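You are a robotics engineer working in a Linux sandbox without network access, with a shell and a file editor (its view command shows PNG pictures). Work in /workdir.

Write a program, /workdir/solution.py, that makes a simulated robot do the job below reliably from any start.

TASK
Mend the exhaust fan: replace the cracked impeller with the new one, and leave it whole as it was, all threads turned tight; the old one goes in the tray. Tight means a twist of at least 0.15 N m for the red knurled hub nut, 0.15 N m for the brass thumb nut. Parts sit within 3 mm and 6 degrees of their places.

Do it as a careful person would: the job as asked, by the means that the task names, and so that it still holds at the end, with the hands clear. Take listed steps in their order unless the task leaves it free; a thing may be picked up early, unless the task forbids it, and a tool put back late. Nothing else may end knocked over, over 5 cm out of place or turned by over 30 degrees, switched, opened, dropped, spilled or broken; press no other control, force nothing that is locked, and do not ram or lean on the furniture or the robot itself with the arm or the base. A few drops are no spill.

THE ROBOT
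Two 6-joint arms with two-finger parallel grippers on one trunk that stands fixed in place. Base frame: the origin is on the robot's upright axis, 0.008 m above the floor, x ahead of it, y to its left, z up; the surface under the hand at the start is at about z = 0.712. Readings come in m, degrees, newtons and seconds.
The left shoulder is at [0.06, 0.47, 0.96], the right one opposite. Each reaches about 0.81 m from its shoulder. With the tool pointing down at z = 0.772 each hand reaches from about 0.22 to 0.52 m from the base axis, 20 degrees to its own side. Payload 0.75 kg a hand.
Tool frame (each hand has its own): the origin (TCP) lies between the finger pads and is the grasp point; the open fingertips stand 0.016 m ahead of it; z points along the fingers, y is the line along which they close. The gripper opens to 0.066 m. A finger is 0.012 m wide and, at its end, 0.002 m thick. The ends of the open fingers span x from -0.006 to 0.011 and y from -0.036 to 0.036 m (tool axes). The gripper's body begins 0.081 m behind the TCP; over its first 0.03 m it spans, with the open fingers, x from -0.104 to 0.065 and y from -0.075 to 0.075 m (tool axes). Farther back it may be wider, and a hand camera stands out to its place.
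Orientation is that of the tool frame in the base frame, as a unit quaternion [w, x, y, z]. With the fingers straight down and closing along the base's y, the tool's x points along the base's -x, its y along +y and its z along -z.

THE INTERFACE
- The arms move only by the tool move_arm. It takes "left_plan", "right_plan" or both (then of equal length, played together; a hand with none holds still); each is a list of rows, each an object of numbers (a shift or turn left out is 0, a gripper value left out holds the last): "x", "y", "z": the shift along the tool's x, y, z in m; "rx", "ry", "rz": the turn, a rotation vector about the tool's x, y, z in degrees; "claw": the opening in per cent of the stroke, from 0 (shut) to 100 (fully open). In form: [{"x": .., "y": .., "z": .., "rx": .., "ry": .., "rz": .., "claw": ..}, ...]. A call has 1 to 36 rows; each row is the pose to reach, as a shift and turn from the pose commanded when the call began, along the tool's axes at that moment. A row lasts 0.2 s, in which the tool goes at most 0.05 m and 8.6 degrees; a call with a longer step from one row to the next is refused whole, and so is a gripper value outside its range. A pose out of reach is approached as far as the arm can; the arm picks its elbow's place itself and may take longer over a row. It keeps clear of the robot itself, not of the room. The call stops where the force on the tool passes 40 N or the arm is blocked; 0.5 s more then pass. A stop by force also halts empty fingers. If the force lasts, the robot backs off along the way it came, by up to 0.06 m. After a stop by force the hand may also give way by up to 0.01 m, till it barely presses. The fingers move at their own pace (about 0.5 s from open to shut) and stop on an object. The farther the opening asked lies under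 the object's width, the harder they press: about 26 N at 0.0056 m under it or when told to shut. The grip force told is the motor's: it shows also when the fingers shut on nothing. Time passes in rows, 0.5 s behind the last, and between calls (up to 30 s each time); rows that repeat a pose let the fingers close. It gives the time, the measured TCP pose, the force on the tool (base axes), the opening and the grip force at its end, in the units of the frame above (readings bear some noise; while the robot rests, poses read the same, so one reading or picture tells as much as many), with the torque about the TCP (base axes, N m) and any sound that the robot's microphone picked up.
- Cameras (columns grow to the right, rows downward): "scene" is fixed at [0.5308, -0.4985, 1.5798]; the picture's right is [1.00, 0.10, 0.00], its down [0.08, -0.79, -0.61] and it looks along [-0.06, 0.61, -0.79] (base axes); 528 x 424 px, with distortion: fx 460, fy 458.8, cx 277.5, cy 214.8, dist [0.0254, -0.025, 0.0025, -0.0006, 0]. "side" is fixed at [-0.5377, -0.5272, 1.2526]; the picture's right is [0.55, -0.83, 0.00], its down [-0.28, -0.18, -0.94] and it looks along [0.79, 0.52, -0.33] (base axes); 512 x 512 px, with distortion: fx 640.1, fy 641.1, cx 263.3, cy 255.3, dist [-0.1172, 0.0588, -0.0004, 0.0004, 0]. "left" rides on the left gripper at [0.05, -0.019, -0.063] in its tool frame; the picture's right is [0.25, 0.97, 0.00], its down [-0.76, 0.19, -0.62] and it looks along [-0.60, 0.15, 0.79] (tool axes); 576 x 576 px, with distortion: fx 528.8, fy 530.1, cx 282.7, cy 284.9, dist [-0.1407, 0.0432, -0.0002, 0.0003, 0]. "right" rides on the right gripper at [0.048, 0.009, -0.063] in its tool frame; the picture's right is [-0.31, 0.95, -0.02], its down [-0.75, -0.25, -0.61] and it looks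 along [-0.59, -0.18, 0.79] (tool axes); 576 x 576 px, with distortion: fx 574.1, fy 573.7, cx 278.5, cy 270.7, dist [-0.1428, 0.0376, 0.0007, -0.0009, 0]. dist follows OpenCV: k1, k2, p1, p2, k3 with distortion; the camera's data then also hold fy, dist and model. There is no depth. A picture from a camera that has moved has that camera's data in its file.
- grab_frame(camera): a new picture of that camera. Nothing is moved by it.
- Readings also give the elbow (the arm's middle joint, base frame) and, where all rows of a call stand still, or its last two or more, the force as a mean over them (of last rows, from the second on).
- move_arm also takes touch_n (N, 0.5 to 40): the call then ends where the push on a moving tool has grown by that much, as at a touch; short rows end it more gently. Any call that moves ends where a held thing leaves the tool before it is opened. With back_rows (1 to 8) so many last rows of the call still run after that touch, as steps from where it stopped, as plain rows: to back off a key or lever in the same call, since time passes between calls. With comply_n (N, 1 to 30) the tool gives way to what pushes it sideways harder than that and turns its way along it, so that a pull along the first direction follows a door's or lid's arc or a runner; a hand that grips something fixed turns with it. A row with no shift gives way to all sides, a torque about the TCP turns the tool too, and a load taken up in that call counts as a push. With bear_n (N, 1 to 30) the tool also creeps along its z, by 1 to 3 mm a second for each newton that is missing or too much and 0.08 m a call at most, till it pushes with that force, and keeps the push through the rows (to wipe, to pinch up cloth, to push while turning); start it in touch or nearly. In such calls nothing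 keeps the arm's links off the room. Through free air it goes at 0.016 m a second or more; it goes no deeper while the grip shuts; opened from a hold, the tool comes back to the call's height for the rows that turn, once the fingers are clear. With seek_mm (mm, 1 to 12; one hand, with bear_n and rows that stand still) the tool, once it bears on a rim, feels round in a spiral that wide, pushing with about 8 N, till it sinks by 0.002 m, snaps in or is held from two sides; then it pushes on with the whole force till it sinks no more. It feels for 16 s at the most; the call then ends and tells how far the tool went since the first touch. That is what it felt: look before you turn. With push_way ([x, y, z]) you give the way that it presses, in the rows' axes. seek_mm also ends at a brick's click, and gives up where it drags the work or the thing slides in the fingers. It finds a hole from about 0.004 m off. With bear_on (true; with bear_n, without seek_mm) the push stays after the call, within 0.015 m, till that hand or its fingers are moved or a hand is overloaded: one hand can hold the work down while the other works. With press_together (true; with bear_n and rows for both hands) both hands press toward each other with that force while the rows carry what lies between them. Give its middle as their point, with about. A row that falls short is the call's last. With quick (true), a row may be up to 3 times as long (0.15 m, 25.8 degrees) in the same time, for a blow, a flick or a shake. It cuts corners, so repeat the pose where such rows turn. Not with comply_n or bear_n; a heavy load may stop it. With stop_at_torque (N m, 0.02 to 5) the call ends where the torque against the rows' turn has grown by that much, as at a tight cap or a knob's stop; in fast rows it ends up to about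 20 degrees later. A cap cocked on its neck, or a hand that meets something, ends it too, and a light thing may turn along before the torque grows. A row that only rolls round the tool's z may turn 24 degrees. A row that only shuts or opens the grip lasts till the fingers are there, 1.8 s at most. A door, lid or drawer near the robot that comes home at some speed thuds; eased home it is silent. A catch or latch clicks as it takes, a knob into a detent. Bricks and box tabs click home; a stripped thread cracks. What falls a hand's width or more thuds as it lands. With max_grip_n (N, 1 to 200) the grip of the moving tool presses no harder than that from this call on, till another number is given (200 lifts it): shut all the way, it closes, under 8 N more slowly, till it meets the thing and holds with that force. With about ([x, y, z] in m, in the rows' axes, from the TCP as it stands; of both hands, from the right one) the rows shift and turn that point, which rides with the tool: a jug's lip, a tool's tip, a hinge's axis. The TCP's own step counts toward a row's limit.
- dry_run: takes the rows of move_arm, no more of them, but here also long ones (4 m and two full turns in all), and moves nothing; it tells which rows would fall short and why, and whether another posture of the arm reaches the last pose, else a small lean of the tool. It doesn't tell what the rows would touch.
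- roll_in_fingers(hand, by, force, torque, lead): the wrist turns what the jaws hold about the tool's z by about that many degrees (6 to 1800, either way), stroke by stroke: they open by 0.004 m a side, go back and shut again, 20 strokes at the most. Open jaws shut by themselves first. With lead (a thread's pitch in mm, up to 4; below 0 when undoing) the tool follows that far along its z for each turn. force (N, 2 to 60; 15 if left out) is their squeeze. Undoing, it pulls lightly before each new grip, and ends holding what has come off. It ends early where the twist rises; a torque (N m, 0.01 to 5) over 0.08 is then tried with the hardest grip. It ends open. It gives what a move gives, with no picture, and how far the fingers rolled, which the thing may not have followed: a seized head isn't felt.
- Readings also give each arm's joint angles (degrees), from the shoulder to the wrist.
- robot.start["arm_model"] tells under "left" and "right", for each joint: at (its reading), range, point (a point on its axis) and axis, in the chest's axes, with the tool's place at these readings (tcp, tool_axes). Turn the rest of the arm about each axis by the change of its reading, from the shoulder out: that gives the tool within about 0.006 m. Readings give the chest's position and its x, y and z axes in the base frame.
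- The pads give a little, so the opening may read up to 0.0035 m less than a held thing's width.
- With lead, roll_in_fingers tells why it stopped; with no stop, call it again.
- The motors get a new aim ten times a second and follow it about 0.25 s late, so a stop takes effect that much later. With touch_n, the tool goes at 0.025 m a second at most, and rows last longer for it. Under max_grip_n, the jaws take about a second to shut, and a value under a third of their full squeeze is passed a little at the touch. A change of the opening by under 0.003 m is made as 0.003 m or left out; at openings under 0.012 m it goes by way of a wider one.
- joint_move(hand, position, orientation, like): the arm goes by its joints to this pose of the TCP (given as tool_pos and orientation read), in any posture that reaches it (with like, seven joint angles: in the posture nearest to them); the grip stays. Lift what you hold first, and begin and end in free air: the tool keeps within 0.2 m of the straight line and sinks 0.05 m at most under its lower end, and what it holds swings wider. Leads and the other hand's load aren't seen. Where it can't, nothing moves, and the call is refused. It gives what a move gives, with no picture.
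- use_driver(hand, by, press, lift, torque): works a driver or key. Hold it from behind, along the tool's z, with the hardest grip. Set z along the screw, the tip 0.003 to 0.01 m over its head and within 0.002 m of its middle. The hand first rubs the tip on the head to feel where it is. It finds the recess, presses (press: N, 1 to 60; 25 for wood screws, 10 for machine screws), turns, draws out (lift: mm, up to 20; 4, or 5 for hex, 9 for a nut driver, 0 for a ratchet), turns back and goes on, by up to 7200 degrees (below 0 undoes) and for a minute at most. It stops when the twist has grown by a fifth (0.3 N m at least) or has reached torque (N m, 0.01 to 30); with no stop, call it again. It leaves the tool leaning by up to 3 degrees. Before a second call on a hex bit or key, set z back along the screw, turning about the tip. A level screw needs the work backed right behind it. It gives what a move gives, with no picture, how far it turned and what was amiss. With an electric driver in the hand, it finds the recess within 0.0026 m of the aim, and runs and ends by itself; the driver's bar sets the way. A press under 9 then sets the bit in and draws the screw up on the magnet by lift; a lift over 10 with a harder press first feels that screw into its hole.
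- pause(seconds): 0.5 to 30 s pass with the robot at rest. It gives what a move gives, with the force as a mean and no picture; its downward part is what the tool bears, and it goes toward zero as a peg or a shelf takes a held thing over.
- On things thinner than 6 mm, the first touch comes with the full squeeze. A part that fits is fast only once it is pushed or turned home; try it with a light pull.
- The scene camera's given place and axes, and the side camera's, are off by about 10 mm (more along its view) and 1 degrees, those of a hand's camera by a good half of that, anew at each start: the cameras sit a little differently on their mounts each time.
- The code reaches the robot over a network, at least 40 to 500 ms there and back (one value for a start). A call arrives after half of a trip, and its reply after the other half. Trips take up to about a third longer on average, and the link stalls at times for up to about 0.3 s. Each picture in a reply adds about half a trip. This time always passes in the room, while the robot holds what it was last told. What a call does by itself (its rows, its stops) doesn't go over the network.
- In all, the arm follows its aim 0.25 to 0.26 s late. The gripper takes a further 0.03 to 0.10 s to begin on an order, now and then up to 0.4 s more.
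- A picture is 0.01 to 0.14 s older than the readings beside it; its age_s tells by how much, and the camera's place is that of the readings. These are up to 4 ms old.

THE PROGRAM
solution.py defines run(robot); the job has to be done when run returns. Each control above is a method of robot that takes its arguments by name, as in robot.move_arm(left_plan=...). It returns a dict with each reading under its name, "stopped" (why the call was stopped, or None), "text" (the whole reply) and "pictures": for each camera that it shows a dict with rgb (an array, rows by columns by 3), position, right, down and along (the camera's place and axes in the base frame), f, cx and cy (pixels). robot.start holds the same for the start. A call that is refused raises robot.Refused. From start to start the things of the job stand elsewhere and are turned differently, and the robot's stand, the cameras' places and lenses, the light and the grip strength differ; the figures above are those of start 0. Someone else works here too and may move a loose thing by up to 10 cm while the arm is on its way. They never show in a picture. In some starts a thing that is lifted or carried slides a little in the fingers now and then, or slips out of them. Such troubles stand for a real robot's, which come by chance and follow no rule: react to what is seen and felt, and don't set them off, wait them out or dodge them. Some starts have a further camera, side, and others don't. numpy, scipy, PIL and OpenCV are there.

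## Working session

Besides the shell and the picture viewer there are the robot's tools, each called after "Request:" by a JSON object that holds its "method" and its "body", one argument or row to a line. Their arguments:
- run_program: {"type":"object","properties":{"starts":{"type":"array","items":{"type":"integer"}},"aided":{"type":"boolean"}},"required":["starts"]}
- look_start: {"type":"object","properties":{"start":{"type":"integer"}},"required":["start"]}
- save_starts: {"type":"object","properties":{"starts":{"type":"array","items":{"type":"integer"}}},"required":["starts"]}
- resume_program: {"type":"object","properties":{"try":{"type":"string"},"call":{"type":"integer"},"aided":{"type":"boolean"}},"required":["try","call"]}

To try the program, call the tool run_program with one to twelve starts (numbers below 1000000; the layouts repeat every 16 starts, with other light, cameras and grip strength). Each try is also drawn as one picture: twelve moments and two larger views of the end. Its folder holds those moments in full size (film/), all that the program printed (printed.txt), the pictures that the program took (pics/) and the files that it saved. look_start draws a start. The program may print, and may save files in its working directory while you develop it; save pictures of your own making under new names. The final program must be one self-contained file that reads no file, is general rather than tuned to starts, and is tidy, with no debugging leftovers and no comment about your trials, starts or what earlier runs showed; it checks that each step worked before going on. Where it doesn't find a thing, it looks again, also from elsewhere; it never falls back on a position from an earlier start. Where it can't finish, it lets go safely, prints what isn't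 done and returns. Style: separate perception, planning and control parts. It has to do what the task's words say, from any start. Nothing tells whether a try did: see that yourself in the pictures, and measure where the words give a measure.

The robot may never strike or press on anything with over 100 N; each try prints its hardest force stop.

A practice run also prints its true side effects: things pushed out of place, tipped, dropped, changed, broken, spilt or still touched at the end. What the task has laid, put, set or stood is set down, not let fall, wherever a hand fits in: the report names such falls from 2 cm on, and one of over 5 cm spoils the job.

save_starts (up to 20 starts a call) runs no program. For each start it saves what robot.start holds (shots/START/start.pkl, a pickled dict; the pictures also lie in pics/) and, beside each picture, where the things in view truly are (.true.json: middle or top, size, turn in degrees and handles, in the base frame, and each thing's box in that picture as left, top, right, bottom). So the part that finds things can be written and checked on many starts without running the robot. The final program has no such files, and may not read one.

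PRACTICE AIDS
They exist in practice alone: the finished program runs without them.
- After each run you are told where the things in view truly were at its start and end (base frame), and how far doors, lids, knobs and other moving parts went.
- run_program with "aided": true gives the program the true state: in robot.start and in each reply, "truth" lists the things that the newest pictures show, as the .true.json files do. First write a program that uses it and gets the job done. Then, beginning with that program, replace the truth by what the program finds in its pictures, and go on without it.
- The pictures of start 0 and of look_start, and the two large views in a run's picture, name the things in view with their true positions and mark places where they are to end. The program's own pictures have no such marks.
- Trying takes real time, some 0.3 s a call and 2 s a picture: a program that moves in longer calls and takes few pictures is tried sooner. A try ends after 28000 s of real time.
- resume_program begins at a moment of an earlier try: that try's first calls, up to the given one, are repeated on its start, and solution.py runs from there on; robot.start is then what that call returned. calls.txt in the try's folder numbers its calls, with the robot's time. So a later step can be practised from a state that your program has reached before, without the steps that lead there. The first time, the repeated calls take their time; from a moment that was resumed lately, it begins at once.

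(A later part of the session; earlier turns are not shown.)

```bash
cd /workdir && cat src/f_job.py
```

```text
# ======================================================================================
# The job
# ======================================================================================

TABLE_GUESS = 0.712
SCALE_GUESS = 0.96 * MM
TRIES = 5
LIGHT_GRIP, CARRYING_GRIP, FULL_GRIP = 9, 20, 200
LIGHT_PRESS, FIRM_PRESS = 2 * MM, 4.5 * MM
TIGHT = 0.15

# Places (x, y, heading in degrees) from which the left hand sees all that the arms reach.
SURVEY = [(0.42, 0.47, -20), (0.28, 0.45, 0), (0.30, 0.33, 40), (0.42, 0.22, 95),
          (0.52, 0.30, 80), (0.42, 0.32, 15), (0.40, 0.47, -90), (0.42, 0.27, -90),
          (0.32, 0.08, -90), (0.27, 0.15, -45), (0.27, 0.2, 5)]


class Lost(Setback):
    """A thing is not where it was last seen."""

    def __init__(self, thing):
        super().__init__(f"the {thing.name} is not where it was")
        self.thing = thing


class Job:
    def __init__(self, robot):
        self.left, self.right = Arm(robot, "left"), Arm(robot, "right")
        self.arm = self.left
        self.bench = self.floor = self.home = self.workplace = None

    def steps(self):
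        yield "find the things", self.survey
        bench = self.bench
        fasteners = [bench.near_nut, bench.far_nut, bench.guard, bench.hub_nut, bench.collar]
        yield "get the right hand's bearings", self.prepare_right_arm
        yield "bring the fan within reach", partial(self.slide_fan, self.workplace, 6 * MM)
        for part in fasteners + [bench.old]:
            yield f"take off the {part.name}", partial(self.remove, part)
            if part is bench.guard:
                yield "see how the impeller sits", self.note_blades
        yield "fetch the new impeller", self.fetch_new
        yield "fit the new impeller", partial(self.fit, bench.new)
        yield "lay the cracked impeller in the tray", self.discard_old
        for part in reversed(fasteners):
            yield f"fit the {part.name}", partial(self.fit, part)
        yield "slide the fan back", partial(self.slide_fan, self.home, 20 * MM)
        yield "take the hands away", self.rest

    def attempt(self, step):
        """Does a step; after a setback it sorts things out and starts the step again."""
        setback = None
        for _ in range(TRIES):
            try:
                if setback:
                    self.recover(setback)
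                step()
                return True
            except Setback as trouble:
                print(f"Setback: {trouble}.")
                setback = trouble
        return False

    def recover(self, setback):
        arm, lost = self.arm, getattr(setback, "thing", None)
        if arm.load and not self.holding():
            lost, arm.load = arm.load, None
            lost.pose = arm.pose @ arm.hold
        if not arm.load:
            arm.open(max(arm.opening, 44 * MM))
        if self.bench:
            arm.travel(shifted(arm.pose, max(self.level - arm.pose[2, 3], 0) * UP), self.level)
        arm.anchor()
        if lost:
            self.find(lost)

    # ---- getting about

    @property
    def level(self):
        """The height at which a hand and its load pass over the things of the job."""
        return self.bench.table + 0.16

    def bring(self, goal):
        """Takes the load to a pose of the hand, no higher than what it passes demands."""
        arm, floor = self.arm, self.floor
        relief = floor.relief(self.bench.obstacles(arm.load), 22 * MM)
        points = np.r_[hand_points(), carry(arm.hold, np.concatenate(arm.load.shape.hulls))]
        way = [arm.chain.forward(joints)[0]
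               for joints in [arm.joints] + arm.chain.straight_path(arm.joints, goal, 15 * MM)]
        level = max(hand[2, 3] - floor.headroom(relief, carry(hand, points)) for hand in way)
        arm.travel(goal, min(level + 16 * MM, self.level))

    def rest(self):
        shoulder = self.arm.chain.shoulder
        goal = pointing_down(shoulder * (1, 0.9, 1) + (0.28, 0, 0.07))
        self.arm.travel(goal, goal[2, 3], STROKE)

    def use(self, arm):
        """Lets an arm work while the other one keeps out of the way."""
        if arm is not self.arm:
            self.rest()
            self.arm = arm

    # ---- finding things

    def survey(self):
        """Finds the fan, calibrates the left arm on it, finds the rest and plans the parking."""
        for arm in (self.right, self.left):
            self.arm = arm
            arm.anchor()
            self.rest()
        poses = [pointing_down((x, y, arm.pose[2, 3]), yaw * DEG) for x, y, yaw in SURVEY]
        self.find_fingers(poses)
        shots = [self.shot_from(pose) for pose in poses]
        bench = self.find_fan(shots)
        views = [arm.placed(*shot) for shot in shots]
        for thing in (bench.new, bench.tray):
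            fits = [bench.scan(view, thing, np.array([0.4, 0]), 0.45) for view in views]
            fit = most_agreed([fit for fit in fits if fit.share > 0.7 and fit.count > 60])
            if fit is None:
                raise Setback(f"the {thing.name} is not in sight")
            thing.pose = fit.pose
        self.floor = Floor(views, bench.table)
        for thing in bench.standing():
            self.floor.add_under(thing)
        self.home, self.workplace = bench.fan.pose, workplace(arm.chain, bench)
        places = plan_parking(self.floor, arm.chain, bench, self.workplace)
        if places is None:
            raise Setback("there is no room to lay the parts")
        for part, place in places.items():
            part.parking = place
        self.bench = bench

    def shot_from(self, pose):
        self.arm.move(self.arm.chain.within_reach(pose), opening=STROKE)
        return self.arm.photograph(), self.arm.joints, self.arm.opening

    def find_fingers(self, poses):
        """Finds how the camera sits on the hand, against a ground that sets off the fingers."""
        arm, fits = self.arm, []
        for pose in poses:
            arm.move(arm.chain.within_reach(pose), opening=40 * MM)
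            fits.append(find_mount(arm.photograph(), arm.mount, arm.opening))
            if fits[-1].share > 0.92:
                break
        if best_of(fits).share < 0.5:
            raise Setback("the camera does not show the fingers")
        arm.mount = best_of(fits).pose

    def find_fan(self, shots):
        """Finds the fan and its size, and with these the errors of the arm's readings."""
        arm, mount, draft = self.arm, self.arm.mount, Bench(SCALE_GUESS)
        shape, sightings, fan = draft.assembly(), [], None
        for shot in sorted(shots, key=lambda shot: shot[0].camera[1, 2]):
            fit = best_of(search(arm.placed(*shot), shape, np.array([0.4, 0.1, TABLE_GUESS]), 0.4,
                                 np.pi, 20 * MM, 4 * DEG))
            if fit.share > 0.68 and fit.count > 250:
                fan = levelled(draft.fan.turned_like(fit.pose, arm.chain.bearing(fit.pose[:3, 3])))
                break
        if fan is None:
            raise Setback("the fan is not in sight")
        above, bearing = fan[:3, 3] + 0.23 * UP, arm.chain.bearing(fan[:3, 3])
        rolled = [self.shot_from(pointing_down(above, bearing + yaw * DEG))
                  for yaw in (-125, 0, 125)]
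        for shot in [shot] + rolled + [other for other in shots if other is not shot]:
            view = arm.placed(*shot)
            sighting = sight(view, shot[1], shape, fan, len(sightings) < 4)
            if sighting:
                sightings.append(sighting)
                arm.chain, arm.mount, size, fan, _ = calibrate(arm.nominal, mount, sightings, fan,
                                                               known=False)
        if len(sightings) < 4:
            raise Setback("the fan is not seen well enough")
        bench = Bench(SCALE_GUESS * size)
        bench.set_fan(fan)
        bench.table = fan[2, 3]
        return bench

    def prepare_right_arm(self):
        self.use(self.right)
        arm, fan, sightings = self.arm, self.bench.fan.pose, []
        poses = [vantage(arm.chain, fan[:3, 3], height, swing * DEG)
                 for height, swing in ((0.3, -25), (0.3, 20), (0.22, 0))]
        self.find_fingers(poses)
        mount = arm.mount
        for pose in poses:
            shot = self.shot_from(pose)
            sighting = sight(arm.placed(*shot), arm.joints, self.bench.assembly(), fan, True)
            if sighting:
                sightings.append(sighting)
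                arm.chain, arm.mount, *_ = calibrate(arm.nominal, mount, sightings, fan, known=True)
        self.use(self.left)
        if not sightings:
            raise Lost(self.bench.fan)

    def note(self, thing, pose):
        if thing is self.bench.fan:
            self.bench.set_fan(pose)
        else:
            thing.pose = pose

    def see(self, thing, doubt, view=None, yaw_doubt=None):
        """Corrects the pose of a thing that should be within about `doubt` of where it was."""
        view = view or self.arm.look()
        yaw_doubt = yaw_doubt or (doubt / 0.1 if thing.period else 1e-4)
        covariance = spread(doubt, 0.5 * DEG, yaw_doubt, min(doubt, 2.5 * MM))
        fit = locate(view, self.bench.shape_of(thing), levelled(thing.pose), covariance, 4)
        if fit.share < 0.55 or fit.count < 20:
            raise Lost(self.bench.fan if thing.on_pin else thing)
        self.note(thing, fit.pose)

    def look_past_load(self):
        """A picture of the scene; it also shows how the load sits in the fingers."""
        arm, view = self.arm, self.arm.look()
        part = arm.load
        if part is None:
            return view
        for doubt, angle in ((1.5 * MM, 2 * DEG), (5 * MM, 10 * DEG)):
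            covariance = spread(doubt, angle, angle if part.period else 1e-4)
            fit = locate(view, part.shape, arm.pose @ arm.hold, covariance, 4)
            if fit.share > 0.55 and self.holding():
                arm.hold = inverse(arm.pose) @ fit.pose
                return view.without(part.shape.hulls, fit.pose)
        raise Setback(f"the {part.name} is not seen in the fingers")

    def find(self, thing):
        """Looks for a thing from ever more places round where it was last seen."""
        arm, last = self.arm, np.r_[thing.pose[:2, 3], self.bench.table]
        aims = [(last, 0), (last, 70 * DEG), (last, -70 * DEG)]
        aims += [(last + 0.1 * around(np.array(k * np.pi / 2)), 0) for k in range(4)]
        for target, swing in aims:
            pose = vantage(arm.chain, target, 0.22, swing)
            pose[1, 3] = np.clip(pose[1, 3], -0.5, 0.5)
            arm.travel(pose, self.level, None if arm.load else STROKE)
            fit = self.bench.scan(self.look_past_load(), thing, last, 0.22)
            if fit.share > 0.72 and fit.count > 0.3 * thing.shape.count:
                self.note(thing, thing.turned_like(fit.pose, yaw_of(thing.pose)))
                return
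        raise Lost(thing)

    # ---- taking and setting down

    def holding(self):
        return abs(self.arm.opening - self.arm.load.width + 1.5 * MM) < 5 * MM

    def heading_for(self, part, pose=None):
        """From where to hold a part so that the camera sees much of the fan when it is on its pin."""
        pose = part.pose if pose is None else pose
        bearing = self.arm.chain.bearing(pose[:3, 3])
        if part is self.bench.guard:
            return yaw_of(part.turned_like(pose, bearing))
        if part.period:
            x, y = self.arm.mount[:2, 3]
            return bearing + wrap(yaw_of(pose) + np.arctan2(y, x) - bearing, part.period)
        if part.seat[0, 3] and distance(pose, self.bench.above_seat(part, 0)) < 10 * MM:
            x, y = (self.bench.fan.pose - pose)[:2, 3]
            return bearing + np.clip(wrap(np.arctan2(y, x) - bearing), -155 * DEG, 150 * DEG)
        return bearing

    def approach(self, part, heading, lean=0.0):
        """Brings the open fingers round a part, looking at it on the way."""
        arm = self.arm
        goal = shifted(grasp(part, part.pose, heading, lean), 65 * MM * UP)
        arm.travel(goal, self.level, part.width + 14 * MM)
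        self.see(self.bench.fan if part.on_pin else part, 5 * MM)
        for height, doubt in ((28 * MM, 2.5 * MM), (0, 1.5 * MM)):
            goal = shifted(grasp(part, part.pose, heading, lean), height * UP)
            arm.move(goal, stride=SLOW)
            self.see(part, doubt)

    def take(self, part, heading, lean=0.0):
        arm = self.arm
        arm.settle(grasp(part, part.pose, heading, lean))
        arm.grip(CARRYING_GRIP)
        arm.load, arm.hold = part, inverse(arm.pose) @ part.pose
        arm.hold[1, 3] = 0
        if not self.holding():
            arm.load = None
            raise Setback(f"the fingers missed the {part.name}")

    def pick_up(self, part, heading, lean=0.0):
        self.approach(part, heading, lean)
        self.take(part, heading, lean)
        self.arm.move(shifted(self.arm.pose, 14 * MM * UP), stride=SLOW)

    def hand_for(self, pose):
        """Where the hand has to be for its load to have this pose."""
        return pose @ inverse(self.arm.hold)

    def handy(self, pose):
        """The pose for the load, turned so that the hand points away from its shoulder."""
        angle = self.arm.chain.bearing(pose[:3, 3]) - yaw_of(self.hand_for(pose))
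        return pose @ upright((0, 0, 0), angle)

    def let_go(self):
        arm = self.arm
        arm.load.pose = arm.pose @ arm.hold
        arm.open(arm.load.width + 14 * MM)
        arm.load = None

    def lower(self, hand):
        """Lowers the hand toward a pose until its load is borne."""
        arm = self.arm
        for depth in np.array([4, 8, 12]) * MM:
            goal = shifted(hand, -depth * UP)
            arm.move(goal, stride=CREEP, free=False)
            if arm.pose[2, 3] - goal[2, 3] > 2.5 * MM:
                return

    def set_down(self, pose):
        arm, part = self.arm, self.arm.load
        self.bring(shifted(self.hand_for(pose), 12 * MM * UP))
        self.look_past_load()
        self.lower(self.hand_for(pose))
        self.let_go()
        arm.move(shifted(arm.pose, 35 * MM * UP), stride=SLOW)
        self.see(part, 3 * MM)

    def slide_fan(self, goal, tolerance):
        """Slides the whole fan over the table by the guard's knob."""
        self.use(self.left)
        arm, fan, guard = self.arm, self.bench.fan, self.bench.guard
        for _ in range(3):
            if distance(fan.pose, goal) < tolerance and abs(gap(fan.pose, goal)[5]) < 20 * DEG:
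                return
            heading = self.heading_for(guard)
            self.approach(guard, heading)
            arm.settle(grasp(guard, guard.pose, heading))
            arm.grip(FULL_GRIP)
            start = upright(np.r_[fan.pose[:2, 3], goal[2, 3]], yaw_of(fan.pose))
            arm.move(shifted(goal @ inverse(start) @ arm.pose, 1.5 * MM * UP), stride=CREEP,
                     free=False)
            self.bench.set_fan(shifted(fan.pose, (arm.pose - guard.pose)[:3, 3] * (1, 1, 0)))
            arm.open(guard.width + 20 * MM)
            arm.move(shifted(arm.pose, 65 * MM * UP), stride=SLOW)
            self.see(fan, 5 * MM, yaw_doubt=6 * DEG)
        raise Setback("the fan does not slide where it should")

    # ---- nuts

    def wind_back(self, nut, sense):
        """Rolls the open fingers round a nut to the start of a stroke, and sees how high it is."""
        arm = self.arm
        arm.roll_to(-sense * ROLL_LIMIT)
        self.see(nut, 1.5 * MM)
        nut.rise = (nut.pose - self.bench.above_seat(nut, 0))[2, 3]
        arm.settle(grasp(nut, nut.pose, yaw_of(arm.pose)), 1.2 * MM)
        return nut.rise

    def unscrew(self, nut):
        """Turns a nut off, stroke by stroke, until it climbs no more."""
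        arm, rises = self.arm, [self.wind_back(nut, -1)]
        with self.leaning_on(nut, FULL_GRIP, FIRM_PRESS):
            arm.roll(-35 * DEG)
        while len(rises) < 3 or rises[-1] - rises[-3] > 0.9 * nut.pitch:
            arm.grip(LIGHT_GRIP)
            arm.roll_to(-ROLL_LIMIT, nut.pitch)
            arm.open(nut.width + 12 * MM)
            rises.append(self.wind_back(nut, -1))
        if nut.rise < nut.thread / 2:
            raise Setback(f"the {nut.name} does not come loose")

    def run_down(self, nut):
        """Turns a nut on with a light grip, until it is about half a turn short of its seat."""
        rises = [self.wind_back(nut, +1)]
        end = max(nut.rise - nut.thread, 0) + 0.6 * MM
        while nut.rise - end > 0.25 * nut.pitch:
            angle = min(2 * np.pi * (nut.rise - end) / nut.pitch, 2 * ROLL_LIMIT)
            with self.leaning_on(nut, LIGHT_GRIP, LIGHT_PRESS):
                self.arm.roll_to(angle - ROLL_LIMIT, nut.pitch)
            rises.append(self.wind_back(nut, +1))
            if angle < 2 * ROLL_LIMIT or len(rises) > 2 and rises[-3] - nut.rise < 0.6 * nut.pitch:
                break
        if nut.rise > nut.thread / 2:
            raise Setback(f"the {nut.name} does not run on its thread")

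    @contextmanager
    def leaning_on(self, nut, force, depth):
        """Grips a nut and leans on it, so that the fan does not turn along with it."""
        self.arm.grip(force)
        self.arm.press(depth)
        yield
        self.arm.press(0)
        self.arm.open(nut.width + 12 * MM)

    def tighten(self, nut):
        """Turns a nut home in small steps, until the wrist feels that it is tight."""
        arm = self.arm
        for _ in range(4):
            twists = np.zeros(2)
            with self.leaning_on(nut, FULL_GRIP, FIRM_PRESS):
                while (np.sort(twists)[-2] < 1.85 * TIGHT and sum(twists > TIGHT) < 10
                       and arm.joints[5] > 4 * DEG - ROLL_LIMIT):
                    arm.roll((3 if twists[-1] > 0.8 * TIGHT else 10) * DEG, nut.pitch)
                    twists = np.r_[twists, arm.twist]
            if np.sort(twists)[-2] > 1.6 * TIGHT:
                return
            self.wind_back(nut, +1)
        raise Setback(f"the {nut.name} is not tight")

    # ---- taking apart and putting together

    def remove(self, part):
        self.use(self.left)
        if part.on_pin and not self.arm.load:
            self.pull_off(part)
        if self.arm.load:
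            guard = part is self.bench.guard
            self.set_down(part.parking if guard else self.handy(part.parking))

    def offset_from_seat(self, doubt):
        """How far the load is beside its pin and above its seat, both seen in one picture."""
        arm, bench = self.arm, self.bench
        self.see(bench.fan, doubt, self.look_past_load())
        x, y, z = (inverse(bench.above_seat(arm.load, 0)) @ arm.pose @ arm.hold)[:3, 3]
        return np.hypot(x, y), z

    def unscrewing(self, hand):
        """The hand's pose, turned back a little if it holds a nut, lest the thread catch."""
        return hand @ upright((0, 0, 0), -12 * DEG * bool(self.arm.load.pitch))

    def pull_off(self, part):
        """Undoes a part and draws it off its pin, making sure that the fan stays down."""
        arm, heading = self.arm, self.heading_for(part)
        self.approach(part, arm.chain.bearing(part.pose[:3, 3]) if part.pitch else heading)
        if part.pitch:
            self.unscrew(part)
            arm.roll_to(wrap(arm.chain.bearing(part.pose[:3, 3]) - heading))
            self.see(part, 1.5 * MM)
        self.take(part, yaw_of(arm.pose))
        start, lift = arm.pose, 14 * MM
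        goal = self.unscrewing(start)
        part.on_pin = False
        while part.rise < part.travel + 3 * MM:
            goal = shifted(goal, lift * UP)
            arm.move(goal, stride=CREEP, free=False)
            rise = self.offset_from_seat(2.5 * MM)[1]
            if rise < part.rise + 4 * MM:
                arm.move(shifted(start, -2 * MM * UP), stride=CREEP, free=False)
                self.let_go()
                part.on_pin = True
                raise Setback(f"the {part.name} is not free")
            part.rise, lift = rise, part.travel - rise + 12 * MM

    def note_blades(self):
        """Notes how the old impeller is turned; the new one will be fitted alike."""
        bench, old = self.bench, self.bench.old
        self.arm.travel(vantage(self.arm.chain, old.pose[:3, 3], 0.12), self.level, STROKE)
        view = self.arm.look()
        self.see(bench.fan, 4 * MM, view)
        self.see(old, 1 * MM, view, yaw_doubt=old.period / 5)
        old.seat = bench.new.seat = upright(old.seat[:3, 3],
                                            yaw_of(old.pose) - yaw_of(bench.fan.pose))

    def fit(self, part):
        """Puts a part on its pin and makes sure that it sits home."""
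        self.use(self.left)
        arm = self.arm
        if not part.on_pin:
            if not arm.load:
                heading = self.heading_for(part)
                lean = least_lean(arm.chain, part, (part.pose, heading))
                if lean is None:
                    raise Setback(f"the {part.name} is out of reach")
                self.pick_up(part, heading, lean)
            self.thread_on(part)
        else:
            self.approach(part, self.heading_for(part))
        if part.pitch:
            self.run_down(part)
            self.tighten(part)
        arm.move(shifted(arm.pose, 40 * MM * UP), stride=SLOW)
        self.inspect(part)

    def over_pin(self, rise, heading):
        """The hand's pose, headed about that way, with its load at a height above the seat."""
        part = self.arm.load
        pose = self.bench.above_seat(part, rise)
        yaw = yaw_of(pose) + heading - yaw_of(self.hand_for(pose))
        return self.hand_for(part.turned_like(pose, yaw))

    def thread_on(self, part):
        """Lines up the held part with its pin, lowers it and lets it go."""
        arm = self.arm
        heading = self.heading_for(part, self.bench.above_seat(part, 0))
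        self.bring(self.over_pin(part.travel + 20 * MM, heading))
        self.offset_from_seat(4 * MM)
        for attempt in range(12):
            arm.move(self.unscrewing(self.over_pin(part.travel + 9 * MM, heading)), stride=SLOW)
            self.offset_from_seat(1.5 * MM)
            aside = 0.6 * MM * np.sqrt(attempt) * around(np.array(2.4 * attempt))
            above, within = (shifted(self.over_pin(part.travel + rise, heading), aside)
                             for rise in (3.5 * MM, -6 * MM))
            arm.move(above, stride=CREEP)
            arm.settle(above, 0.7 * MM)
            arm.move(within, stride=SLOW, free=False)
            beside, part.rise = self.offset_from_seat(1.5 * MM)
            if part.travel - part.rise > 0.8 * (beside + 1 * MM):
                break
        else:
            raise Setback(f"the {part.name} does not go on its pin")
        if not part.pitch:
            self.lower(self.over_pin(0, heading))
            part.rise = 0.0
        self.let_go()
        part.on_pin = True

    def inspect(self, part):
        bench, view = self.bench, self.arm.look()
        self.see(part, 2.5 * MM, view)
        pose = part.pose
        self.see(bench.fan, 2.5 * MM, view.without(part.shape.hulls, pose))
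        offset = inverse(bench.above_seat(part, 0)) @ pose
        if abs(offset[2, 3]) > 2.5 * MM:
            raise Setback(f"the {part.name} does not sit home")
        part.rise = 0.0

    # ---- the impellers' ways

    def lean_for(self, arm, part, *poses):
        lean = least_lean(arm.chain, part, *[(pose, arm.chain.bearing(pose[:3, 3]))
                                             for pose in poses])
        return np.inf if lean is None else lean

    def carry_over(self, part, pose):
        """Moves a part to a pose on the table with the arm that reaches both places best."""
        to_tray = self.bench.in_tray(pose)
        if not self.arm.load:
            leans = {arm: self.lean_for(arm, part, part.pose, pose)
                     for arm in (self.left, self.right)}
            arm = min(leans, key=leans.get)
            if np.isinf(leans[arm]):
                raise Setback(f"the {part.name} is out of reach")
            self.use(arm)
            if to_tray:
                self.find(self.bench.tray)
            self.pick_up(part, arm.chain.bearing(part.pose[:3, 3]), leans[arm])
        if to_tray:
            pose = shifted(self.bench.tray.pose, TRAY_FLOOR * MM * UP)
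        self.set_down(self.handy(pose))

    def meeting_place(self, part):
        """Where one hand can leave a part for the other."""
        bench, floor = self.bench, self.floor
        shoulders = [arm.chain.shoulder for arm in (self.left, self.right)]
        costs = np.maximum(*[floor.distances(shoulder) for shoulder in shoulders])
        costs[floor.points[..., 0] < TRUNK_FRONT] = np.inf
        taken = [(thing.shape, thing.pose) for thing in bench.standing(part)]
        places = [bench.tray.pose, floor.spot(part.shape.repeated(6), [0], taken, costs, 9 * MM)]
        return min((place for place in places if place is not None),
                   key=lambda place: max(distance(place, pose_of(at)) for at in shoulders))

    def fetch_new(self):
        new = self.bench.new
        if self.arm.load or self.lean_for(self.left, new, new.pose) > 20 * DEG:
            self.carry_over(new, self.meeting_place(new))

    def discard_old(self):
        old, tray = self.bench.old, self.bench.tray
        for _ in range(3):
            if self.bench.in_tray(old.pose) and not self.arm.load:
                return
            direct = min(self.lean_for(arm, old, old.pose, tray.pose)
                         for arm in (self.left, self.right))
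            meeting = self.meeting_place(old)
            relayed = self.lean_for(self.right, old, meeting, tray.pose)
            self.carry_over(old, tray.pose if direct <= max(relayed, 22 * DEG) else meeting)
        raise Setback("the cracked impeller is not in the tray")


def run(robot):
    job = Job(robot)
    steps = job.steps()
    for name, step in steps:
        if not job.attempt(step):
            print("Not done:", name)
            return
    print("The fan is mended.")
```

```bash
cd /workdir && cat dev/hook.py dev/tools.py dev/t22.py dev/t23.py dev/brief.py dev/ed.py; ls dev runs | head -120
```

```text
import sys,traceback
from tools import *
import lib
KEY={'near thumb nut':'thumb','far thumb nut':'thumb','guard':'guard','hub nut':'hub','collar':'collar','cracked impeller':'cracked','new impeller':'new imp','fan':'green ex','tray':'tray'}
def install(spy,J):
    def P(*a): print(spy.n,*a)
    def wrap_(cls,name,before=None,after=None):
        f=getattr(cls,name)
        def g(*a,**k):
            c=before(*a,**k) if before else None;r=f(*a,**k)
            if after: after(c,r,*a,**k)
            return r
        setattr(cls,name,g)
    def state(j):
        b=j.bench
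        return b and dict(scale=b.scale,table=b.table,things={t.name:(t.pose,t.on_pin,getattr(t,'rise',0),getattr(t,'seat',0)) for t in b.parts+[b.fan,b.tray]},load=j.arm.load and j.arm.load.name,hold=j.arm.hold)
    wrap_(Arm,'photograph',None,lambda c,r,a:keep(spy,a,'',state=state(J[0])))
    last=[None]
    wrap_(lib,'locate',None,lambda c,r,v,sh,e,*a,**k:last.__setitem__(0,(r,e)))
    def fitinfo():
        r,e=last[0];return '%s %.2f/%d'%(g6(gap(e,r.pose)),r.share,r.count)
    def logged(name,f):
        old=getattr(Job,name)
        def g(j,*a,**k):
            try: return old(j,*a,**k)
            finally:
                try:
                    t=f(j,*a,**k)
                    if t: P(t)
                except Exception as e: P('log error',repr(e))
        setattr(Job,name,g)
    def tell(t):
        if t.pose is None or not spy.true(KEY[t.name]): return ''
        x=min(spy.true(KEY[t.name]),key=lambda x:np.linalg.norm(x['centre']-t.pose[:3,3]));return 'T%s y%d t%d'%([round(v*1000) for v in x['centre'][:2]+x['foot_top_z'][:1]],x['yaw'],x['tilt'])
    logged('see',lambda j,t,d,*a,**k:'   see %s %s %s'%(t.name,fitinfo(),tell(t))+(' rise %.2f'%((t.pose-j.bench.above_seat(t,0))[2,3]*1000) if t.on_pin else ''))
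    logged('look_past_load',lambda j:j.arm.load and '   held %s w%.1f F%s %s'%(fitinfo(),j.arm.opening*1000,j.arm.read('force'),tell(j.arm.load)))
    wrap_(Job,'offset_from_seat',None,lambda c,r,j,d:P('   offset',mm(r),'travel',mm(j.arm.load.travel)))
    logged('find_fingers',lambda j,p:'mount %s %s'%(mm(j.arm.mount[:3,3]),fitinfo()))
    wrap_(lib,'calibrate',None,lambda c,r,ch,m,s,*a,**k:P('cal',len(s),'%.2f/%d'%s[-1].fit[2:],'size %.3f'%(r.size*.96),mm(r.landmark[:3,3]),((ch.home-r.chain.home)/DEG).round(1),'misfit %.1f'%r.misfit.std(),[round(t['size'][0]/.17,3) for t in spy.true('green ex')]))
    wrap_(Bench,'scan',None,lambda c,r,b,v,t,*a:r.share>.65 and P('   scan',t.name,mm(r.pose[:3,3]),'%.2f/%d'%r[2:]))
    wrap_(Arm,'settle',lambda *a,**k:spy.n,lambda c,r,a,g,*x,**k:spy.n>c and P('   settle',spy.n-c,g6(gap(g,a.pose))))
    wrap_(Arm,'move',None,lambda c,r,a,*g,**k:(k.get('free')==False or np.linalg.norm(gap(g[-1],a.pose)[:3])>.006) and P('   moved',g6(gap(g[-1],a.pose)),'F',a.read('force')))
    wrap_(Arm,'press',None,lambda c,r,a,d:d and P('   press',a.read('force')))
    wrap_(Arm,'roll',None,lambda c,r,a,an,*g,**k:abs(an)<11*DEG and print('%.2f'%a.twist,end=' '))
    for n in('approach','take','run_down','tighten','thread_on','set_down','inspect','find','carry_over','pick_up','let_go','lower','unscrew'):
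        wrap_(Job,n,(lambda n:lambda j,*a,**k:P(n,j.arm.side[0],*[getattr(x,'name',None) or (round(x/DEG) if np.ndim(x)==0 and n!='spin' else mm(x[:3,3]) if np.ndim(x)==2 else x) for x in a]))(n))
    vs=[]
    wrap_(Floor,'__init__',lambda f,views,h:vs.__setitem__(slice(None),views))
    wrap_(lib,'plan_parking',None,lambda c,r,f,ch,b,w:cv2.imwrite('floor.png',floor_picture(f,vs[::-1],b,r,w)))
def go(robot,until=None,extra=None):
    sys.stdout=open('out.txt','w',buffering=1)
    try:
        first=0;spy=Spy(robot)
        if robot.start.get('clock',1)>0:
            f=sorted(glob.glob('/workdir/runs/*/state_*_%.1f.pkl'%robot.start['clock']))[-1];print('resumed',f)
            job,first,spy.n=pickle.load(open(f,'rb'));job.left.robot=job.right.robot=spy
            fresh=Bench(job.bench.scale)
            for a,b in zip(job.bench.parts+[job.bench.fan,job.bench.tray],fresh.parts+[fresh.fan,fresh.tray]):
                for k,v in vars(b).items():
                    if k not in('pose','on_pin','rise','seat','parking','colour','tight') or not hasattr(a,k): setattr(a,k,v)
            for k,v in vars(fresh).items(): vars(job.bench).setdefault(k,v)
        else: job=Job(spy)
        install(spy,[job])
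        if extra and extra(job,spy): return
        for k,(name,step) in enumerate(job.steps()):
            if k<first: continue
            if k>first:
                c=spy.pause(seconds=.5)['clock'];pickle.dump((job,k,spy.n),open('state_%d_%.1f.pkl'%(spy.n,c),'wb'))
            print('=== STEP',spy.n,name,'(%.0fs)'%(time.time()-spy.t0))
            if until and until in name: return
            if not job.attempt(step): print('FAILED',name);return
        print('FINISHED')
    except Exception: traceback.print_exc(file=sys.stdout)
import sys,pickle,json,glob,time,os
sys.path.insert(0,'/workdir/dev')
from lib import *
np.set_printoptions(suppress=True,precision=3,linewidth=190)
def mm(v): return (np.asarray(v)*1000).round(1)
def g6(g): return '%s %s'%(mm(g[:3]),(g[3:]/DEG).round(1))
def picture(view,sc=1):
    im=((view.rgb[...,::-1].clip(0,255)/255.)**.7*255).astype(np.uint8)
    return cv2.resize(im,None,fx=sc,fy=sc,interpolation=cv2.INTER_CUBIC)
def draw(view,shape,pose,im=None,sc=1):
    if im is None: im=picture(view,sc)
    P,U,N,K=view.outline(shape,pose);ok=view.shows(U)
    if ok.sum()<1: return im
    off,c=view.nearest_edges(U[ok],N[ok],K[ok],3);good=(abs(off)<1.2)&(c>.038)
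    for u,g in zip(U[ok],good): cv2.circle(im,tuple(np.round(((u+.5)*sc-.5)*8).astype(int).tolist()),12,(0,255,0) if g else (0,0,255),-1,cv2.LINE_AA,3)
    return im
def sheet(ims,cols,size,out,labels=None):
    rows=(len(ims)+cols-1)//cols;M=np.zeros((rows*size,cols*size,3),np.uint8)
    for k,im in enumerate(ims):
        s=size/max(im.shape[:2]);im=cv2.resize(im,None,fx=s,fy=s,interpolation=cv2.INTER_AREA if s<1 else cv2.INTER_CUBIC)[:size,:size]
        r,c=divmod(k,cols);M[r*size:r*size+im.shape[0],c*size:c*size+im.shape[1]]=im
        if labels: cv2.putText(M,str(labels[k]),(c*size+3,r*size+14),0,.45,(0,255,255),1)
    cv2.imwrite('/workdir/v/'+out,M)
class Fake:
    def __init__(s,start): s.start=start
class Spy:
    """wraps the robot: numbers calls, logs them, keeps each picture's data"""
    def __init__(s,robot,n=0):
        s.robot=robot;s.start=robot.start;s.Refused=robot.Refused;s.n=n;s.last=robot.start;s.truth=robot.start.get('truth',[]);s.log=open('calls.log','w',buffering=1);s.t0=time.time()
    def __getstate__(s): return {}
    def __setstate__(s,d): pass
    def __getattr__(s,name):
        if name.startswith('_') or name=='robot': raise AttributeError(name)
        def call(**kw):
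            r=getattr(s.robot,name)(**kw);s.n+=1
            if name=='grab_frame':
                s.truth=r.get('truth',[]);s.shot={k:v for k,v in r['pictures'][kw['camera']].items() if k!='rgb'};os.makedirs('own',exist_ok=True);cv2.imwrite('own/%d.png'%s.n,r['pictures'][kw['camera']]['rgb'][...,::-1],[cv2.IMWRITE_PNG_COMPRESSION,1])
                print(s.n,'picture',kw['camera'],file=s.log)
            elif 'clock' in r:
                s.last=r;h=kw.get('hand') or ('left' if 'left_plan' in kw else 'right');rows=kw.get(h+'_plan',[{}])
                ex=[l for l in r['text'].split('\n') if not l.startswith(('clock','left_','right_','chest','left joints','right joints'))]
                print(s.n,name[:5],h[0],'t%.0f/%.0f'%(r['clock'],time.time()-s.t0),len(rows),{k:round(v*(1000 if k in 'xyz' else 1),1) for k,v in {**rows[0],**rows[-1]}.items() if abs(v)>(.001 if k in 'xyz' else 1) or k=='claw'},
                      {k:v for k,v in kw.items() if k not in(h+'_plan','hand','position','orientation')} or '',mm(r[h+'_tool_pos']),'j7',r[h+'_joint angles'][6],'F',r.get(h+'_mean force',r[h+'_force']),'Tz',r[h+'_wrist_torque'][2],'w',mm(r[h+'_gripper_width']),r[h+'_grasp_force'],ex or '',file=s.log)
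            return r
        return call
    def true(s,name): return [t for t in s.truth if name in t['name']]
    def tell(s,*names):
        return '; '.join('%s %s y%d t%d'%(t['name'].split()[0]+'.'+t['name'].split()[-1],[round(x*1000) for x in t['centre'][:2]+t['foot_top_z']],t['yaw'],t['tilt']) for n in names for t in s.true(n))
def keep(spy,arm,tag,**more):
    with open('views.pkl','ab') as f:
        pickle.dump(dict(n=spy.n,tag=tag,shot=spy.shot,side=arm.side,reading=arm.reading,pose=arm.pose,mount=arm.mount.copy(),joints=arm.joints,opening=arm.opening,truth=spy.truth,**more),f)
def records(run):
    out=[]
    with open(f'/workdir/runs/{run}/views.pkl','rb') as f:
        while True:
            try: r=pickle.load(f)
            except EOFError: return out
            r['run']=run;out.append(r)
def view_of(r,fingers=True):
    v=View({**r['shot'],'rgb':cv2.imread(f"/workdir/runs/{r['run']}/own/{r['n']}.png")[...,::-1]});v.camera=r['pose']@r['mount']
    if fingers: v=v.without(finger_hulls(r['opening']),r['pose'])
    return v
def bundle(mk,P,free,items,rngs=(10,8,6,5,4,3,3,3),tilt=.05):
    """items: [view,pose,scale]; mk(P)->Shape in mm"""
    P=dict(P);n=len(free)
    def alledges(sh,eye): return Edges(*sh.contours(eye),None)
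    for rng in rngs:
        Js=[];O=[];W=[]
        base=mk(P);var={k:mk({**P,k:P[k]+.01}) for k in free}
        for i,(v,T,sc) in enumerate(items):
            eye=carry(inverse(T),v.camera[:3,3]);sh=base.placed(scale=sc);e=alledges(sh,eye);X=carry(T,e.points);U=v.project(X)
            al=unit(v.project(carry(T,e.points+1e-4*e.tangents))-U);N=np.c_[-al[:,1],al[:,0]];ok=~hidden(e.points,eye,sh.solids)&v.shows(U)
            X,U,N=X[ok],U[ok],N[ok];off,st=v.nearest_edges(U,N,e.kinds[ok],rng)
            G=np.stack([((v.project(X+1e-5*a)-U)*N).sum(1)/1e-5 for a in np.eye(3)],1)
            J=np.zeros((len(U),n+6*len(items)));J[:,n+6*i:n+6*i+6]=np.c_[G*MM,np.cross(X-T[:3,3],G)*DEG]
            for j,k in enumerate(free):
                e2=alledges(var[k].placed(scale=sc),eye);J[:,j]=((carry(T,e2.points[ok])-X)*G).sum(1)/.01
            Js.append(J);O.append(off);W.append(np.clip((st-.02)/.06,0,1))
        J=np.vstack(Js);off=np.concatenate(O);w0=np.concatenate(W);x=np.zeros(J.shape[1]);D=np.diag([.05]*n+[.05,.05,.05,tilt,tilt,.05]*len(items))
        for c in(rng,rng*.6,rng*.35,rng*.3):
            w=w0/(1+((off-J@x)/c)**2)**2;H=(J.T*w)@J+D;x=np.linalg.solve(H,(J.T*w)@off)
        for j,k in enumerate(free):P[k]+=x[j]
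        for i,it in enumerate(items): it[1]=nudged(it[1],x[n+6*i:n+6*i+6]*np.r_[[MM]*3,[DEG]*3])
    sd=np.sqrt(np.diag(np.linalg.inv(H)))
    print('med',np.median(abs(off-J@x)).round(2),' '.join(f'{k}={P[k]:.2f}({sd[j]:.2f})' for j,k in enumerate(free)))
    return P
def rectify(view,T,scale,half,px):
    g=np.linspace(-half,half,px);x,y=np.meshgrid(g,-g);U=view.project(carry(T,np.stack([x,y,0*x],-1)*scale))
    im=cv2.remap(picture(view),np.float32(U),None,cv2.INTER_CUBIC)
    for k in range(-int(half//10),int(half//10)+1):
        for j in range(-int(half//10),int(half//10)+1): cv2.circle(im,(int(px/2+k*10*px/2/half),int(px/2+j*10*px/2/half)),2 if k==j==0 else 1,(255,0,0),-1)
    return im

def fitfan(r,sh,sd=4*MM):
    v=view_of(r);A=lever(r['fan'][:3,3]-r['pose'][:3,3]);f=locate(v,sh.placed(scale=r['scale']),r['fan'],A@spread(sd,1.5*DEG,1.5*DEG)@A.T,4);return [v,f.pose,r['scale']]
def truepose(r,name):
    t=min([t for t in r['truth'] if name in t['name']],key=lambda t:np.linalg.norm(t['centre']-r['pose'][:3,3]))
    return upright([*t['centre'][:2],t['centre'][2]-t['size'][2]/2],t['yaw']*DEG)
def fitpart(r,name,sh,yaw=1e-4,tilt=.5*DEG):
    v=view_of(r);f=locate(v,sh.placed(scale=r['scale']),truepose(r,name),spread(3*MM,tilt,yaw),4);return [v,f.pose,r['scale']]
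def truths(run):
    T={}
    for r in records(run):
        for t in r['truth']: t.setdefault('centre',t.get('top'));T.setdefault(t['name'],t)
    return T
def foot(t,add=0): return upright([*t['centre'][:2],t['foot_top_z'][0]],(t['yaw']+add)*DEG)
def runs(pat): return [r.split('/')[-1] for r in sorted(glob.glob('/workdir/runs/'+pat+'*'),key=lambda s:int(s.split('start')[-1]))]
def floor_picture(fl,vs,b,pl,w):
    P=cv2.resize(fl.points,None,fx=2,fy=2);im=np.zeros(P.shape,np.uint8)
    for v in vs[::-1]:
        U=np.float32(v.project(P));m=v.shows(U);im[m]=cv2.remap(picture(v),U,None,1)[m]
    def con(m,col): cv2.drawContours(im,cv2.findContours(cv2.resize(np.uint8(m),None,fx=2,fy=2),cv2.RETR_LIST,1)[0],-1,col,1)
    con(fl.table,(0,255,0));con(fl.roomy(),(0,255,255));con(fl.footprint(b.fan.shape,w,0),(255,255,0))
    for th in b.standing(): con(fl.footprint(th.shape,th.pose,0),(255,0,0))
    for p,T in (pl or {}).items(): con(cv2.morphologyEx(fl.footprint(p.shape,T,0),cv2.MORPH_CLOSE,np.ones((3,3))),(0,0,255))
    return im[::-1,::-1][:,20:480]
KEY={'near thumb nut':'thumb','far thumb nut':'thumb','guard':'guard','hub nut':'hub','collar':'collar','cracked impeller':'cracked','new impeller':'new imp','fan':'green ex','tray':'tray'}
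def bench_of(r):
    s=r['state'];b=Bench(s['scale']);b.table=s['table'];load=None
    for t in b.parts+[b.fan,b.tray]:
        t.pose,t.on_pin,t.rise,t.seat=s['things'][t.name]
        if t.name==s['load']: load=t
    return b,load,s['hold']
def true_of(r,t,near=None):
    c=[x for x in r['truth'] if KEY[t.name] in x['name']]
    return min(c,key=lambda x:np.linalg.norm(x['centre']-(t.pose if near is None else near)[:3,3])) if c else None
"""insertion attempts: estimated and true offsets in base axes"""
from tools import *
for a in sys.argv[1:]:
  run,n0,n1=a.split(':');print(run)
  for r in records(run):
    if not int(n0)<=r['n']<=int(n1) or not r['state']['load']: continue
    b,load,hold=bench_of(r)
    v=view_of(r);f=locate(v,load.shape,r['pose']@hold,spread(1.5*MM,2*DEG,2*DEG if load.period else 1e-4),4);v2=v.without(load.shape.hulls,f.pose)
    g=locate(v2,b.assembly(),levelled(b.fan.pose),spread(2*MM,.5*DEG,1*DEG),4);b.set_fan(g.pose)
    T=true_of(r,load,r['pose']);F=true_of(r,b.fan)
    tr=(foot(T)-b.fan.turned_like(foot(F,45),yaw_of(g.pose))@load.seat)[:3,3] if T and F else np.zeros(3)
    print(r['n'],mm((f.pose-b.above_seat(load,0))[:3,3]),'T',mm(tr).round(),'tilt',(f.pose[:2,2]/DEG).round(),T and T['tilt'],'hold',mm((inverse(r['pose'])@f.pose)[:3,3]),'%.2f/%d %.2f/%d'%(*f[2:],*g[2:]),'w',mm(r['opening']))
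from tools import *
ims=[];lab=[]
for a in sys.argv[1:]:
  run,*ns=a.split(':')
  for r in records(run):
    if str(r['n']) not in ns: continue
    b,load,hold=bench_of(r);v=view_of(r)
    f=locate(v,load.shape,r['pose']@hold,spread(1.5*MM,.3*DEG),4);im=draw(v,load.shape,f.pose,sc=2)
    u=np.int32(v.project(carry(f.pose,6*MM*UP))*2);ims.append(im[max(u[1]-220,0):u[1]+220,max(u[0]-220,0):u[0]+220]);lab.append('%s %d %.2f/%d'%(run[-3:],r['n'],*f[2:]))
sheet(ims,3,440,'a.png',lab)
"""compact story of a run"""
import re,sys,glob
run=glob.glob('/workdir/runs/'+sys.argv[1])[0];a,b=(int(x) for x in (sys.argv[2:4] or (0,99999)));n=0;out=''
for l in open(run+'/out.txt'):
    m=re.match(r'((?:-?\d\.\d\d )*)(\d+) +(.*)',l)
    if l.startswith('==='): n=int(l.split()[2])
    if m: n=int(m[2])
    if not a<=n<=b: continue
    if not m: out+='\n'+l.strip()[:110].replace('=== STEP ','')+' ';continue
    t=m[3];w=t.split()
    if m[1]: k=m[1].split();out+='tw(%d)['%len(k)+' '.join(str(round(float(x)*100)) for x in k[-9:])+'] '
    if 'rise' in w and ('nut' in w or prev=='inspect'): out+='%.1f '%float(w[-1])
    elif w[0]=='offset': out+='o'+re.sub(r' +',',',t[t.index('[')+1:t.index(']')].strip())+' '
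    elif w[0] in('find','scan','rescue','right_up'): out+='<%d %s> '%(n,t[:70])
    elif w[0] in('tighten','inspect','thread_on','set_down','run_down','unscrew','pick_up'): out+='%s@%d '%(w[0][:4],n)
    prev=w[0]
print(out)
def sub(f,a,b):
    import glob
    f=glob.glob('/workdir/src/'+f+'_*.py')[0] if len(f)==1 else f
    s=open(f).read();assert s.count(a)==1,(f,s.count(a),a);open(f,'w').write(s.replace(a,b))
def put(f,name,text):
    """replaces a whole def or class (with its indentation taken from the text)"""
    import glob,re
    f=glob.glob('/workdir/src/'+f+'_*.py')[0];L=open(f).read().split('\n')
    hits=[i for i,l in enumerate(L) if re.match(r'\s*(def|class) '+name+r'\b',l)]
    text=text.strip('\n')
    if len(hits)>1: hits=[i for i in hits if L[i].split('(')[0]==text.split('(')[0]]
    assert len(hits)==1,(name,hits);i=hits[0];ind=len(L[i])-len(L[i].lstrip());j=i+1
    while j<len(L) and (not L[j].strip() or len(L[j])-len(L[j].lstrip())>ind): j+=1
    k=j
    while not L[j-1].strip(): j-=1
    open(f,'w').write('\n'.join(L[:i]+(text.split('\n')+L[j:] if text else L[k:])))
dev:
__pycache__
brief.py
build.py
bundle0.py
c.sh
core0.py
ed.py
ex.py
ex2.py
geo.py
hook.py
kin0.py
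l.sh
lib.py
log.sh
mont.py
smoke.py
st.sh
summ.py
t1.py
t10.py
t11.py
t12.py
t13.py
t14.py
t15.py
t16.py
t17.py
t19.py
t2.py
t20.py
t21.py
t22.py
t23.py
t3.py
t4.py
t5.py
t6.py
t7.py
t8.py
t9.py
tools.py

runs:
002_start3
004_start3
005_start3
006_start3
007_start3
008_start3
009_start0
009_start3
009_start6
010_start6
011_start11
011_start3
011_start6
012_start6
013_start6
014_start6
015_start0
015_start1
015_start10
015_start13
015_start14
015_start15
015_start2
015_start4
015_start5
015_start7
015_start8
015_start9
016_start12
016_start2
016_start8
017_start12
017_start2
017_start8
018_start12
019_start12
020_start12
021_start12
022_start0
022_start1
022_start10
022_start13
022_start14
022_start15
022_start3
022_start4
022_start5
022_start6
022_start7
022_start9
```

```bash
cd /workdir/dev && python t22.py 022_start0:471:560 022_start4:442:520 2>&1 | cut -c1-170
```

```text
022_start0
483 [ 2.  -1.1 29.8] T [ 3.  0. 29.] tilt [4. 1.] 0 hold [ 0.4 -0.2 18.2] 0.73/27 0.78/173 w 23.2
485 [-0.8  0.9 17.6] T [ 0.  2. 16.] tilt [0. 1.] 4 hold [ 0.6 -0.3 17.9] 0.78/28 0.75/132 w 23.2
492 [ 2.2 -0.7 11.2] T [2. 0. 9.] tilt [-1.  1.] 5 hold [ 0.6 -0.3 17.9] 0.74/26 0.76/129 w 23.2
494 [-0.9  1.1 16.8] T [ 0.  2. 15.] tilt [0. 1.] 3 hold [ 0.6 -0.3 17.8] 0.73/27 0.75/127 w 23.2
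499 [ 2.3 -1.2 11.3] T [ 3. -1.  9.] tilt [0. 2.] 4 hold [ 0.9 -0.3 17.5] 0.68/26 0.75/127 w 23.2
501 [-0.1  0.6 16.1] T [ 1.  1. 14.] tilt [0. 2.] 3 hold [ 0.9 -0.4 17.6] 0.82/31 0.74/123 w 23.2
506 [ 1.7 -1.7 11.3] T [ 2. -1.  9.] tilt [-1. -0.] 5 hold [ 1.  -0.4 17.4] 0.76/28 0.74/123 w 23.2
508 [-0.3  0.1 16.1] T [ 0.  1. 14.] tilt [-0.  1.] 4 hold [ 0.9 -0.3 17.6] 0.76/29 0.72/120 w 23.2
513 [ 2.1 -0.4 11.3] T [3. 0. 9.] tilt [-1.  0.] 4 hold [ 0.9 -0.3 17.5] 0.73/27 0.75/121 w 23.2
515 [ 0.2 -0.6 16.1] T [ 1.  0. 14.] tilt [0. 1.] 3 hold [ 1.  -0.3 17.5] 0.71/27 0.75/129 w 23.2
519 [ 0.6 -2.  11.2] T [ 1. -2.  9.] tilt [-1.  0.] 5 hold [ 1.1 -0.3 17.4] 0.82/31 0.73/124 w 23.2
521 [-0.6 -0.7 16.5] T [ 0.  0. 15.] tilt [-0.  1.] 4 hold [ 1.  -0.3 17.6] 0.76/29 0.75/126 w 23.2
525 [ 2.3 -1.1 11.3] T [ 3. -1.  9.] tilt [ 1. -0.] 4 hold [ 1.4 -0.5 17.1] 0.76/28 0.74/121 w 23.2
527 [ 0.6 -0.7 17.3] T [ 1.  0. 15.] tilt [0. 2.] 3 hold [ 1.5 -0.6 17.1] 0.74/28 0.74/124 w 23.2
532 [ 1.9  0.5 11.6] T [2. 1. 9.] tilt [-1.  1.] 5 hold [ 1.5 -0.5 17. ] 0.79/30 0.71/111 w 23.2
534 [-1.   0.1 18.7] T [ 0.  1. 17.] tilt [-0.  2.] 4 hold [ 1.5 -0.6 17.1] 0.74/28 0.74/125 w 23.2
538 [ 2.1 -2.7 11.6] T [ 2. -2.  9.] tilt [-1. -0.] 6 hold [ 1.6 -0.6 17. ] 0.76/29 0.73/121 w 23.2
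540 [ 0.3 -0.3 17.1] T [ 1.  0. 15.] tilt [-1.  2.] 4 hold [ 1.6 -0.6 17. ] 0.79/30 0.73/122 w 23.2
546 [ 3.6  0.3 11.9] T [4. 1. 9.] tilt [-0. -0.] 5 hold [ 1.8 -0.6 16.7] 0.71/27 0.70/113 w 23.2
548 [-1.8  1.7 15.2] T [-1.  2. 13.] tilt [0. 1.] 4 hold [ 1.8 -0.5 16.9] 0.76/29 0.74/116 w 23.2
553 [ 1.1 -0.7 11.8] T [2. 0. 9.] tilt [-1.  1.] 5 hold [ 1.9 -0.5 16.7] 0.71/27 0.73/114 w 23.2
555 [ 0.4 -0.7 19. ] T [ 1.  0. 17.] tilt [-1.  2.] 4 hold [ 1.7 -0.6 16.9] 0.76/29 0.74/128 w 23.2
560 [ 3.  -2.5 11.8] T [ 3. -2.  9.] tilt [-1.  0.] 5 hold [ 1.8 -0.5 16.8] 0.71/27 0.76/124 w 23.2
022_start4
453 [-0.1  1.9 29.9] T [ 1.  2. 29.] tilt [ 4. -1.] 0 hold [ 0.4 -0.1 17.8] 0.76/29 0.90/233 w 24.1
455 [ 0.  -0.  18.6] T [ 0.  1. 17.] tilt [0. 1.] 4 hold [ 0.2 -0.2 18.1] 0.69/27 0.88/203 w 24.1
461 [-0.3 -0.2  8.7] T [0. 0. 9.] tilt [1. 0.] 0 hold [ 0.4 -0.5 17.1] 0.78/28 0.91/167 w 23.1
463 [-1.1 -0.3 11.9] T [ 0.  1. 11.] tilt [2. 3.] 0 hold [ 0.6 -1.  15.5] 0.68/25 0.90/165 w 23.1
467 [ 1.3 -0.7 11.9] T [ 2. -1.  9.] tilt [-0.  0.] 4 hold [ 0.9 -1.  15.2] 0.76/28 0.90/171 w 23.1
469 [ 0.3  0.5 17.9] T [ 1.  1. 15.] tilt [-0.  2.] 3 hold [ 0.8 -1.1 15.3] 0.73/27 0.90/189 w 23.1
474 [ 1.1 -1.5 11.7] T [ 2. -1.  9.] tilt [ 0. -0.] 5 hold [ 1.  -1.1 15.2] 0.70/23 0.93/179 w 23.0
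476 [-0.5 -0.3 17.3] T [ 1.  0. 15.] tilt [-0.  2.] 4 hold [ 0.9 -1.1 15.3] 0.73/24 0.86/182 w 23.0
483 [ 2.6 -0.2 12. ] T [4. 0. 9.] tilt [-1. -0.] 5 hold [ 1.  -1.1 15.2] 0.70/23 0.89/175 w 23.0
485 [-0.5  0.6 15.6] T [ 1.  1. 13.] tilt [-0.  2.] 4 hold [ 1.  -1.1 15.2] 0.70/23 0.92/188 w 23.0
489 [-1.3  0.2 10.8] T [-1. -1.  8.] tilt [-1. -2.] 7 hold [ 0.4 -0.8 13.8] 0.74/23 0.76/134 w 22.7
491 [-0.  -0.1 15.8] T [ 1.  0. 13.] tilt [-1.  3.] 5 hold [ 0.2 -0.9 13.8] 0.79/26 0.76/149 w 22.7
495 [ 3.4 -1.7 11.8] T [ 4. -2.  9.] tilt [-2.  0.] 5 hold [ 0.3 -0.8 13.5] 0.74/25 0.76/144 w 22.7
497 [ 0.2  0.1 17.1] T [ 1.  0. 15.] tilt [-0.  2.] 3 hold [ 0.1 -0.9 13.6] 0.72/26 0.77/157 w 22.7
501 [-1.6 -0.2 10.2] T [0. 0. 9.] tilt [1. 1.] 0 hold [ 0.9 -0.8 12.5] 0.71/25 0.74/128 w 23.3
503 [ 1.6 -2.4 15.3] T [ 3. -2. 13.] tilt [-0.  3.] 3 hold [ 0.3 -1.  12.3] 0.77/24 0.81/165 w 23.0
508 [ 0.2 -2.7 11.4] T [ 1. -2.  9.] tilt [-2. -0.] 5 hold [ 0.3 -0.9 12.2] 0.72/26 0.85/153 w 22.9
510 [-0.9  2.7 19.7] T [ 0.  2. 17.] tilt [-0.  1.] 7 hold [-0.8 -1.2 10.1] 0.67/20 0.69/144 w 22.9
515 [ 3.1 -0.2 11. ] T [ 4. -1.  8.] tilt [ 1. -0.] 6 hold [-0.8 -1.1  9.7] 0.69/20 0.69/124 w 22.7
517 [ 0.8  0.3 17.4] T [ 1.  0. 15.] tilt [-1.  1.] 5 hold [-0.8 -0.9  9.8] 0.69/20 0.68/138 w 22.7
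```

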